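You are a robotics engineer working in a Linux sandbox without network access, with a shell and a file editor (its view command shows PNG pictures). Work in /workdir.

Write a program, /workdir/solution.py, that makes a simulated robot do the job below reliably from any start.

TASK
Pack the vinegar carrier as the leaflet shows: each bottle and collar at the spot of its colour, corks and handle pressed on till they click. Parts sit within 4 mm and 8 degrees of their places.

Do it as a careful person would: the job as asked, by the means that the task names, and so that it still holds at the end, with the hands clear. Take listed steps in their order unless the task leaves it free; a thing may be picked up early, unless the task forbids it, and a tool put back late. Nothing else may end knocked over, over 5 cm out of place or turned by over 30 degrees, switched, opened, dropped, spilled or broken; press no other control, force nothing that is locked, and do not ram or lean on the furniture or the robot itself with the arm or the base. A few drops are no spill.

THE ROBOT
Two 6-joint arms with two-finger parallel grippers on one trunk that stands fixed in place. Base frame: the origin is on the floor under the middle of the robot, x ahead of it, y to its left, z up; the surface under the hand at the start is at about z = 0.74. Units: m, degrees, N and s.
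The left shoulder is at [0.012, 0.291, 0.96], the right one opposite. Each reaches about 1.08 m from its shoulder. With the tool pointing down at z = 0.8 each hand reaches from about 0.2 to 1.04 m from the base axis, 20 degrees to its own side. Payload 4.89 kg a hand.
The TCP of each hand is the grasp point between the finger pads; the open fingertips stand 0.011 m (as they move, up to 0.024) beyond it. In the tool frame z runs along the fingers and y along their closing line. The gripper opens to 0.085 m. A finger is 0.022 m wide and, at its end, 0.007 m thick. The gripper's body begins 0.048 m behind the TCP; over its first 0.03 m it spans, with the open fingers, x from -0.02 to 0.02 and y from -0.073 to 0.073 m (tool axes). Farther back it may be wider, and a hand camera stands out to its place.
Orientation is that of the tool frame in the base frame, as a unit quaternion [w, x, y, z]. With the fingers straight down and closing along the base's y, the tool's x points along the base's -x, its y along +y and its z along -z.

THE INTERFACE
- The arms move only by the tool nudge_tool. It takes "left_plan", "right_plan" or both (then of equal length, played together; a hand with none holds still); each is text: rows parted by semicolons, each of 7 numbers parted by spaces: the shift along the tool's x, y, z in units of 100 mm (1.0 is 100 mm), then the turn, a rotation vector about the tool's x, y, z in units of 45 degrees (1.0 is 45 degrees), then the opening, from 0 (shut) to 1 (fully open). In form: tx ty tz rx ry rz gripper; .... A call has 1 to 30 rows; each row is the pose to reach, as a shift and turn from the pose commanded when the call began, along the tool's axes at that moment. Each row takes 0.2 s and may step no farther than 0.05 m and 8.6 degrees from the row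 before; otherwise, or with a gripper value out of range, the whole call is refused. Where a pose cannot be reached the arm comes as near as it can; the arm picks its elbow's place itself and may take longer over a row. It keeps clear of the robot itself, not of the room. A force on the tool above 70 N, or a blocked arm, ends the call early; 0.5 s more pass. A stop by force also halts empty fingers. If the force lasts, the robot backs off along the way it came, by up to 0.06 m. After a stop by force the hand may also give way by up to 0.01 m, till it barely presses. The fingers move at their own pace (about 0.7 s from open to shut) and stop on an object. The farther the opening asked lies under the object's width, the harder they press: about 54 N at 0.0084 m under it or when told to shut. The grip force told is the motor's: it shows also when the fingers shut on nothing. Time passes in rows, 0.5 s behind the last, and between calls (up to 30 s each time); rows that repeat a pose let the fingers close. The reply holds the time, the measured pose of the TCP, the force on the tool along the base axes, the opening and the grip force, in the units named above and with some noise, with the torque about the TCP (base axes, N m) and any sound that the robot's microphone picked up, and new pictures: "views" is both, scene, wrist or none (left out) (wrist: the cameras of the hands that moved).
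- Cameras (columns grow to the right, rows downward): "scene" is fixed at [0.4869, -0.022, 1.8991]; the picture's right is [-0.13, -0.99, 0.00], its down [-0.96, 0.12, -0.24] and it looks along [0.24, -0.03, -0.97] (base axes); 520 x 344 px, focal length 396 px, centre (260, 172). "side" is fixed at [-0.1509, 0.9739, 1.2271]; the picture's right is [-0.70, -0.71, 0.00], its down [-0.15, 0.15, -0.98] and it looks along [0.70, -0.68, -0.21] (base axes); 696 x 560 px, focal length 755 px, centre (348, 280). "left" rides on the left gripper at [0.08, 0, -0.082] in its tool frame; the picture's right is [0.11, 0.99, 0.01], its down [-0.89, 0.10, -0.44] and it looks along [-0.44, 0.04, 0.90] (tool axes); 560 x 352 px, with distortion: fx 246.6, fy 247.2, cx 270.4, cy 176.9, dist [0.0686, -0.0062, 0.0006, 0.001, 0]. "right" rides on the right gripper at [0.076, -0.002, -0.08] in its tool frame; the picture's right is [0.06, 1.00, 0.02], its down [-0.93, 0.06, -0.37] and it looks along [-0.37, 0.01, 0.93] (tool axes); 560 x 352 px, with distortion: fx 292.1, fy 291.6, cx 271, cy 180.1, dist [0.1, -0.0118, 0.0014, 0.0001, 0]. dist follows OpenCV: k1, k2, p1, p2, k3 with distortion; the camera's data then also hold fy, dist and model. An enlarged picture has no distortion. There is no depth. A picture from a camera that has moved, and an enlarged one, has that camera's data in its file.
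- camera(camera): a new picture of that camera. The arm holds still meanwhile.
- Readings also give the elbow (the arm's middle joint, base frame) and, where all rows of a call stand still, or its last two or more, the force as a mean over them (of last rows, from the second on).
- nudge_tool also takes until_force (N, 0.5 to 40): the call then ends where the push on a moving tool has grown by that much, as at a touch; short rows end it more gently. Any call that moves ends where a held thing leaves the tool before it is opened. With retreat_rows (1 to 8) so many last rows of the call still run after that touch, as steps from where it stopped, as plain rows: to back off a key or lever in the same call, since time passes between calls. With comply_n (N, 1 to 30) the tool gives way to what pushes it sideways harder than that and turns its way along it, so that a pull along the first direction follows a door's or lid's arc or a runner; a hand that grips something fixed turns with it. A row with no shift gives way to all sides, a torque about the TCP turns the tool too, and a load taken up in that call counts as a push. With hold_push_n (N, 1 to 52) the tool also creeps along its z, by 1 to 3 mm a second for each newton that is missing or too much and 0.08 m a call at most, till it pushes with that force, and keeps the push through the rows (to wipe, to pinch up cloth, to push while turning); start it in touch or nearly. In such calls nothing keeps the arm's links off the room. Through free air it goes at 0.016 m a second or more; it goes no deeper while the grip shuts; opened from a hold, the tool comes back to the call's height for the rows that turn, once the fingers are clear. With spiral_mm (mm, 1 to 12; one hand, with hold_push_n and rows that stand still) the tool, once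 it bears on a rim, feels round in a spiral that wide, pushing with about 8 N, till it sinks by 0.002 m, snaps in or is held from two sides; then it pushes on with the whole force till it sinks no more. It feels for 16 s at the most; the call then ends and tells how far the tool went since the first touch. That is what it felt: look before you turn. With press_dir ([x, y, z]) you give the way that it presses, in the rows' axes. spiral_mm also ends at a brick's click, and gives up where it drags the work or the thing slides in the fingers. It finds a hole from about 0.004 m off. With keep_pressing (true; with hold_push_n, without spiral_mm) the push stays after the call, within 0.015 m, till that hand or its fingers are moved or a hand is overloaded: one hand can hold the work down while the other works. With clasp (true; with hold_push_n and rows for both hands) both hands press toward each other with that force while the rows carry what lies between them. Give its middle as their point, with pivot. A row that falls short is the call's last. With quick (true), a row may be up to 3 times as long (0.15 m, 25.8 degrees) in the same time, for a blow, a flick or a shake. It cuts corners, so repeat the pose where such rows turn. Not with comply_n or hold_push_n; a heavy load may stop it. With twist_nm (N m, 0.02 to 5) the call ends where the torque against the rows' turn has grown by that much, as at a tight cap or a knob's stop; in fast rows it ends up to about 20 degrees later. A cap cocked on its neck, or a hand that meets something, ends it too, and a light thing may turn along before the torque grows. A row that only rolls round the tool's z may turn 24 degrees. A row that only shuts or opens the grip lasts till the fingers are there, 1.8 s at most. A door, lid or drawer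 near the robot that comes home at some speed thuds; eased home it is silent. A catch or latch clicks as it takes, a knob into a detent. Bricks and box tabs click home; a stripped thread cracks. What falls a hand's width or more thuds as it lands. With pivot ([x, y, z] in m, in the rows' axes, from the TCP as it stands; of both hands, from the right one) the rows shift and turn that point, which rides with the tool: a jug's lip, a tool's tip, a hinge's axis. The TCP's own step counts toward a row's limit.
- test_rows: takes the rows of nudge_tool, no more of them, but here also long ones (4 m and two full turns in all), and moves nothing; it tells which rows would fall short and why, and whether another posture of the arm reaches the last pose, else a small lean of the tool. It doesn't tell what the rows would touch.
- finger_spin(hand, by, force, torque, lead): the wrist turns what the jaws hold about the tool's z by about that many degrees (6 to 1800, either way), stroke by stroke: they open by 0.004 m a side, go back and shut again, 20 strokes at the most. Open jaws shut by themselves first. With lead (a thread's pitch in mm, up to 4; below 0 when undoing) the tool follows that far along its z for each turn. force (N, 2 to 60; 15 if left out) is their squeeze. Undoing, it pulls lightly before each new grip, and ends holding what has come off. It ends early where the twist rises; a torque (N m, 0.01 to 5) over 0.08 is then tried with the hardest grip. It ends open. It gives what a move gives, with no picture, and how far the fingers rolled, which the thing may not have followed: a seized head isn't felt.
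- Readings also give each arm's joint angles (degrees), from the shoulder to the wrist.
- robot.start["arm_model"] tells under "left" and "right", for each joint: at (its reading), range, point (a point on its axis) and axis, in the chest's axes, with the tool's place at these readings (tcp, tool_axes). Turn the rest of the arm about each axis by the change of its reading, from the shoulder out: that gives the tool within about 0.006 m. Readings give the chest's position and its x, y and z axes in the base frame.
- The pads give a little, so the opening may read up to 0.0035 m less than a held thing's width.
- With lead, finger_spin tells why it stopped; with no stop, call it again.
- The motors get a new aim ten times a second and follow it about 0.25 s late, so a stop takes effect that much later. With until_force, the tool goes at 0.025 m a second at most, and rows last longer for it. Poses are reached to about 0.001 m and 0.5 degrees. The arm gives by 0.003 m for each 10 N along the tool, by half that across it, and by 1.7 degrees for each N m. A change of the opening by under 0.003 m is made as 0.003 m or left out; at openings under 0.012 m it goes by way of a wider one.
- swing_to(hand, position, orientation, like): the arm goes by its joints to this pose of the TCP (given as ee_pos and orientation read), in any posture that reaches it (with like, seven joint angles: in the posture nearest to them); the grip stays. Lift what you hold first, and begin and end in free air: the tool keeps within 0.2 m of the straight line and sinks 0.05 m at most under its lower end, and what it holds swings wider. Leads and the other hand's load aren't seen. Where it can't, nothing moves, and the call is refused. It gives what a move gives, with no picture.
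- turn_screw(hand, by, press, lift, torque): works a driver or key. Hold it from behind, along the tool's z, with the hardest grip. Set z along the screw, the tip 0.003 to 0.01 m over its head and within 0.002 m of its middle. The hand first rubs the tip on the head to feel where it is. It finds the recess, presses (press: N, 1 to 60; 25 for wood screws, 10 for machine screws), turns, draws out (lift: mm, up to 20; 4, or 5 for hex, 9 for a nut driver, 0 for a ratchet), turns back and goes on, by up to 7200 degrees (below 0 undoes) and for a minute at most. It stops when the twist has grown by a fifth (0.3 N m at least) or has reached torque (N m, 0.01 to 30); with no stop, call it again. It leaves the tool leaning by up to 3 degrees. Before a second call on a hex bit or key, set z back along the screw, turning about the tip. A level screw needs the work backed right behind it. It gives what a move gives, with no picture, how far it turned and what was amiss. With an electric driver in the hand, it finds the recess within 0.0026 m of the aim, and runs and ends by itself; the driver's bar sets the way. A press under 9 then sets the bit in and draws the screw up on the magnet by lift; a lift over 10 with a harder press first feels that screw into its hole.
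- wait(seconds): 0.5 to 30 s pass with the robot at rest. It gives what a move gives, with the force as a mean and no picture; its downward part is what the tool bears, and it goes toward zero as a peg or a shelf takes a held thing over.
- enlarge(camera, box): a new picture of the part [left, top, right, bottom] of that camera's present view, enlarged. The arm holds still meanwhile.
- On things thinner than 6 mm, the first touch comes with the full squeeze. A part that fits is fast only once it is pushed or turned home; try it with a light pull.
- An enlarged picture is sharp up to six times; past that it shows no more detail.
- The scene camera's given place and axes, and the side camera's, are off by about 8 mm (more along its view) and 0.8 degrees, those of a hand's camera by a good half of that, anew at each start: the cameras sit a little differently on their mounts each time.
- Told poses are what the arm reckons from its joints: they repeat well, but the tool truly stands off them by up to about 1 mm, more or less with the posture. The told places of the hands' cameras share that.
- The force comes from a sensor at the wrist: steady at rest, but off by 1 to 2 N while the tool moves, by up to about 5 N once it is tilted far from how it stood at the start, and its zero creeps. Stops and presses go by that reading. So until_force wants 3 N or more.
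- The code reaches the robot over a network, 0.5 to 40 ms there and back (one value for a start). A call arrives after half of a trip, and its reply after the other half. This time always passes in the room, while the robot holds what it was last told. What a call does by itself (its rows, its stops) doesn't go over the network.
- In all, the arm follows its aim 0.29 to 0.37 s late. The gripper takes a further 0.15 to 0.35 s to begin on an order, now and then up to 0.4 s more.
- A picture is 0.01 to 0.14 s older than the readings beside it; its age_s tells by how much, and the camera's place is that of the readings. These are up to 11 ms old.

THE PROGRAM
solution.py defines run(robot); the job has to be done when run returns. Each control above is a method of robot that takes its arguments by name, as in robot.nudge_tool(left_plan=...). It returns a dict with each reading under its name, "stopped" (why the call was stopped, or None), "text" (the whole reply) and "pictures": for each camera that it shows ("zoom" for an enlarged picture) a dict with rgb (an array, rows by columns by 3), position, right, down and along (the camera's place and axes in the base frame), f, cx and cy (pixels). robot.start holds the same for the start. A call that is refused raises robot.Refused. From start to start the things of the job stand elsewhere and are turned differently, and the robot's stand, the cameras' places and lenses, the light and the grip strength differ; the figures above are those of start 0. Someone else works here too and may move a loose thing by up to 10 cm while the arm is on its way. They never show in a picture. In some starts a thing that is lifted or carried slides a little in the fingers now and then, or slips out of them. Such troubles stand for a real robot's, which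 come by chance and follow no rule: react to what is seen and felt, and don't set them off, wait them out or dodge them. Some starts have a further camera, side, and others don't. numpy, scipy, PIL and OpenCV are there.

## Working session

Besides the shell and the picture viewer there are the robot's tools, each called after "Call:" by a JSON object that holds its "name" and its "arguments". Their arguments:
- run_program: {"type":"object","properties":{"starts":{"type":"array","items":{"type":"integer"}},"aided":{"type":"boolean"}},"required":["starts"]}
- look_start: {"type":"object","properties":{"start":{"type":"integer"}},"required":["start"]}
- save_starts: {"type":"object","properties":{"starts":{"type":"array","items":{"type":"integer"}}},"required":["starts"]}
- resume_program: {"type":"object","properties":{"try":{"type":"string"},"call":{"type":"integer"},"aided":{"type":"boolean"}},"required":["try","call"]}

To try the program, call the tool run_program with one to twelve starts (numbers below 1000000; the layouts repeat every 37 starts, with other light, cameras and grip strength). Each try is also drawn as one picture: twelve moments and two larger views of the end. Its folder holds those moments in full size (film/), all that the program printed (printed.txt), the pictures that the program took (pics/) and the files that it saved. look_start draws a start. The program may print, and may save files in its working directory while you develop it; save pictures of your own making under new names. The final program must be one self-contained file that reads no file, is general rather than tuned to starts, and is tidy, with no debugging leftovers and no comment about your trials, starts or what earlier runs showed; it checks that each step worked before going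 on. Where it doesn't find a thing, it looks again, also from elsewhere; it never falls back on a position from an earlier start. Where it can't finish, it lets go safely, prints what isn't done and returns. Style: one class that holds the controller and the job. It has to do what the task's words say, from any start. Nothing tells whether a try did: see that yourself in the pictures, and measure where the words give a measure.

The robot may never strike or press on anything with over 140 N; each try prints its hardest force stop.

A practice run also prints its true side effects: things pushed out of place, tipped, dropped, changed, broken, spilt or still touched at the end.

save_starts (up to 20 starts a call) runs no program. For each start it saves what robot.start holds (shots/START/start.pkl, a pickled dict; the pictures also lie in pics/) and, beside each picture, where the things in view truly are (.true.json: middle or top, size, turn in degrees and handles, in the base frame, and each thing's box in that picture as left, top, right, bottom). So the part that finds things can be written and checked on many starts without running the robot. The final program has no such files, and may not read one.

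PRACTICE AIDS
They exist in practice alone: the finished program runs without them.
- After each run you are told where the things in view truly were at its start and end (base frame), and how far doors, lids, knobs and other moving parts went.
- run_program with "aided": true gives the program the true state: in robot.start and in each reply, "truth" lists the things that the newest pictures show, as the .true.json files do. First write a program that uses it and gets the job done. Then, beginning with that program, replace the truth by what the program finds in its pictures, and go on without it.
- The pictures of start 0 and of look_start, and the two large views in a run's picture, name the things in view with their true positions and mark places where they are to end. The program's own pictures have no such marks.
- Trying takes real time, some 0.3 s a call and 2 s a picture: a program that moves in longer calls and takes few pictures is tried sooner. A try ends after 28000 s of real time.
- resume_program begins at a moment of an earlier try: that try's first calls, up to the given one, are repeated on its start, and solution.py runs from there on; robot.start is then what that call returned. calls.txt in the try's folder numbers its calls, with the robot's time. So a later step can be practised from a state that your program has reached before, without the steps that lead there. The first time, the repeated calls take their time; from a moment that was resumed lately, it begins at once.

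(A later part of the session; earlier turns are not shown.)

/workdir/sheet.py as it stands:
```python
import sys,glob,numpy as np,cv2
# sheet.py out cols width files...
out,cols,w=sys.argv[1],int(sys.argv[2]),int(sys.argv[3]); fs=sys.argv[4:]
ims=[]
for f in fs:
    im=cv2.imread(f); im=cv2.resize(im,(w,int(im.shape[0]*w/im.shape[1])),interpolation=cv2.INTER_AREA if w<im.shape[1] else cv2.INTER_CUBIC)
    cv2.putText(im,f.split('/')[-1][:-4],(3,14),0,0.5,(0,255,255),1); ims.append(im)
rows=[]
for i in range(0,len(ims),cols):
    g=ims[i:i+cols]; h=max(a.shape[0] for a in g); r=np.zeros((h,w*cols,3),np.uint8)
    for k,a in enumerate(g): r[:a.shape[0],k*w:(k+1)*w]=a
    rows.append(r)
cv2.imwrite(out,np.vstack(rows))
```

```bash
cd /workdir && ls runs/047_start113696 && ls runs/047_start113696/pics | tail -20 && ls runs/047_start113696/film && cat runs/047_start113696/printed.txt | tail -30; cmp solution.py v/solution_047.py && echo same
```

```text
calls.txt
film
film.png
pics
printed.txt
solution.py
409_zoom.json
409_zoom.png
414_zoom.json
414_zoom.png
418_zoom.json
418_zoom.png
426_zoom.json
426_zoom.png
427_right.json
427_right.png
430_zoom.json
430_zoom.png
434_zoom.json
434_zoom.png
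438_zoom.json
438_zoom.png
439_zoom.json
439_zoom.png
448_zoom.json
448_zoom.png
00_0s.png
01_18s.png
02_44s.png
03_82s.png
04_109s.png
05_141s.png
06_178s.png
07_220s.png
08_276s.png
09_380s.png
10_470s.png
11_571s.png
The carrier is packed.
same
```

View /workdir/runs/047_start113696/film.png

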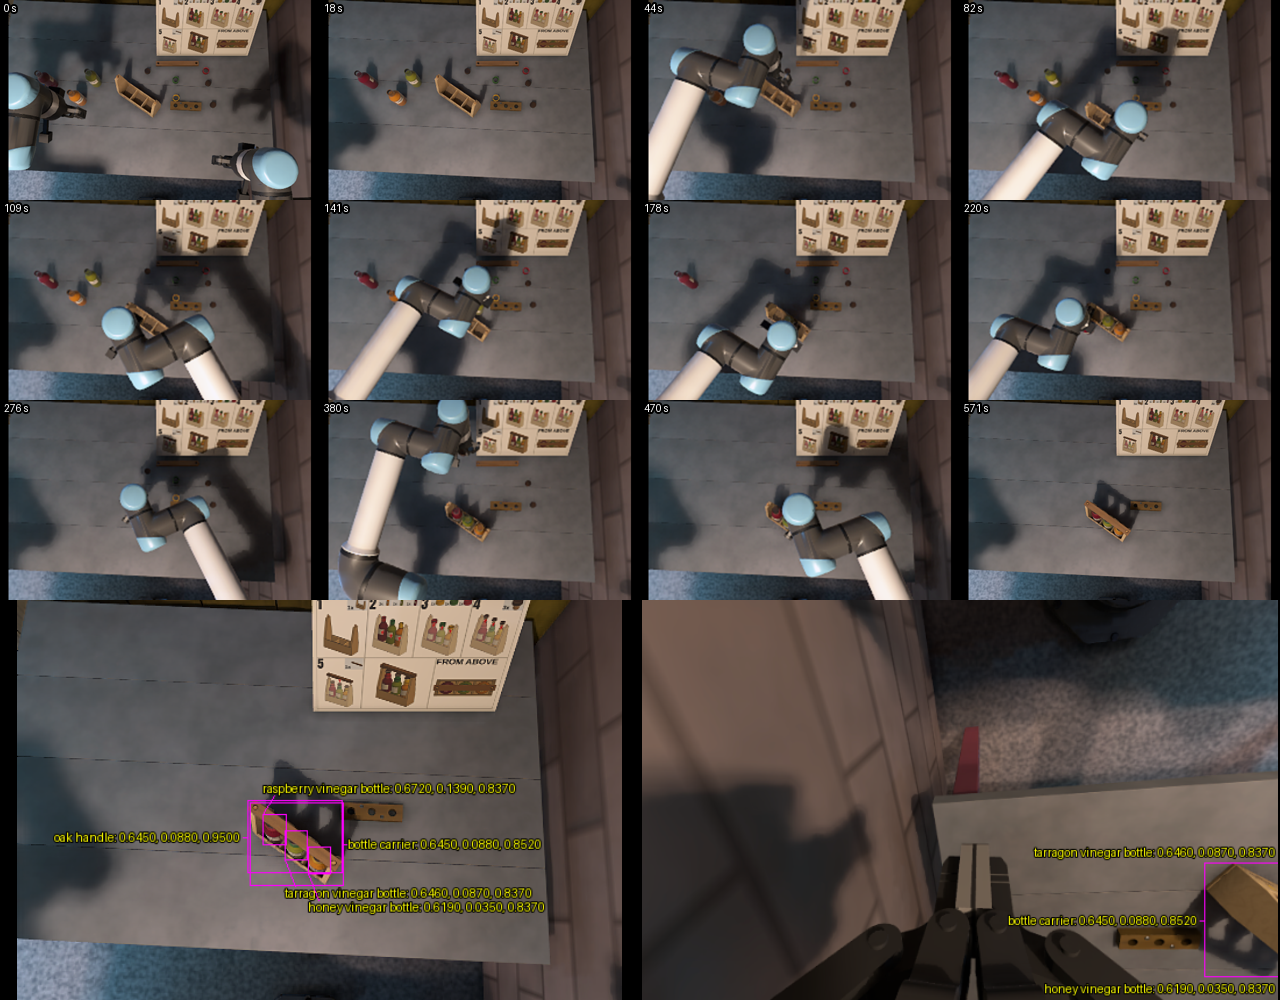

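```bash
cd /workdir && f=$(ls runs/047_start113696/pics/*.png | tail -24) && echo $f && python3 sheet.py /tmp/last_113696.png 6 260 $f
```

```text
runs/047_start113696/pics/355_zoom.png runs/047_start113696/pics/362_zoom.png runs/047_start113696/pics/371_zoom.png runs/047_start113696/pics/372_right.png runs/047_start113696/pics/373_zoom.png runs/047_start113696/pics/376_zoom.png runs/047_start113696/pics/380_zoom.png runs/047_start113696/pics/384_zoom.png runs/047_start113696/pics/385_zoom.png runs/047_start113696/pics/387_zoom.png runs/047_start113696/pics/388_zoom.png runs/047_start113696/pics/396_zoom.png runs/047_start113696/pics/404_zoom.png runs/047_start113696/pics/405_right.png runs/047_start113696/pics/409_zoom.png runs/047_start113696/pics/414_zoom.png runs/047_start113696/pics/418_zoom.png runs/047_start113696/pics/426_zoom.png runs/047_start113696/pics/427_right.png runs/047_start113696/pics/430_zoom.png runs/047_start113696/pics/434_zoom.png runs/047_start113696/pics/438_zoom.png runs/047_start113696/pics/439_zoom.png runs/047_start113696/pics/448_zoom.png
```

View /tmp/last_113696.png

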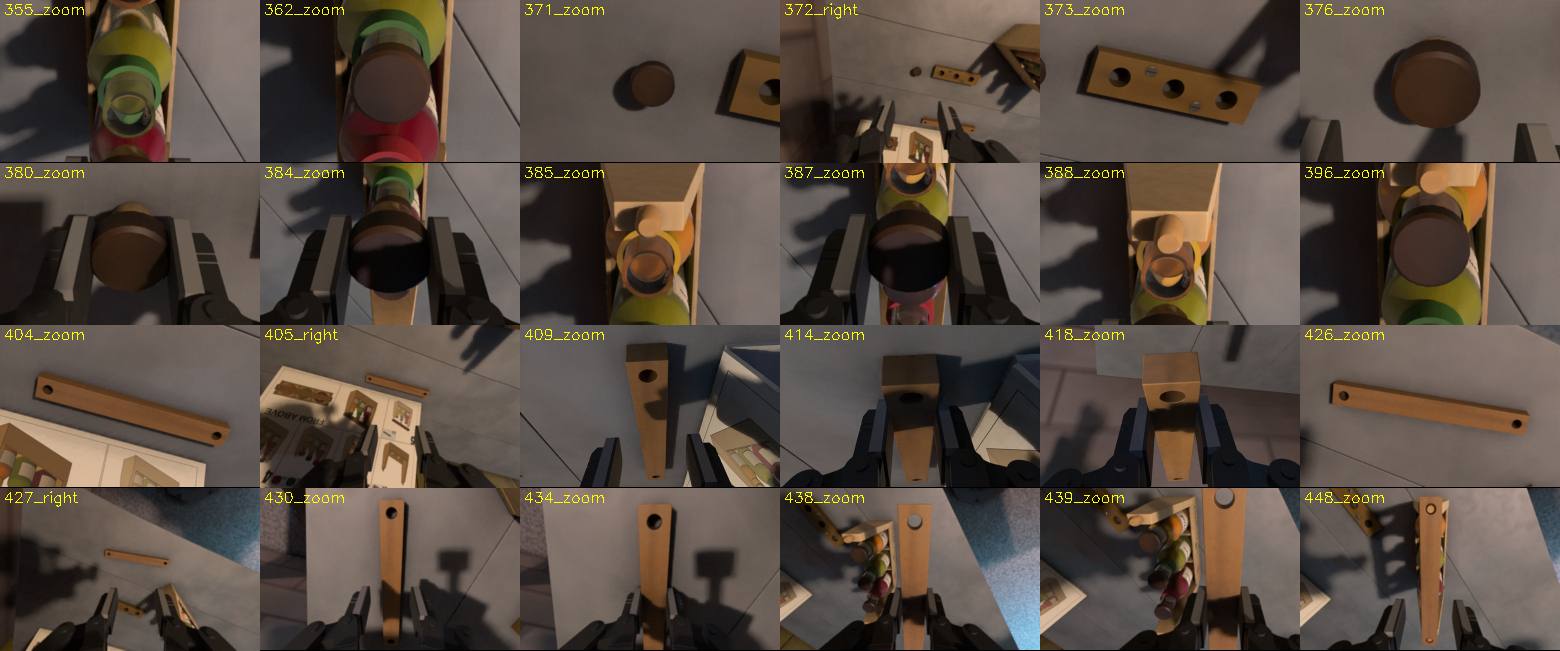

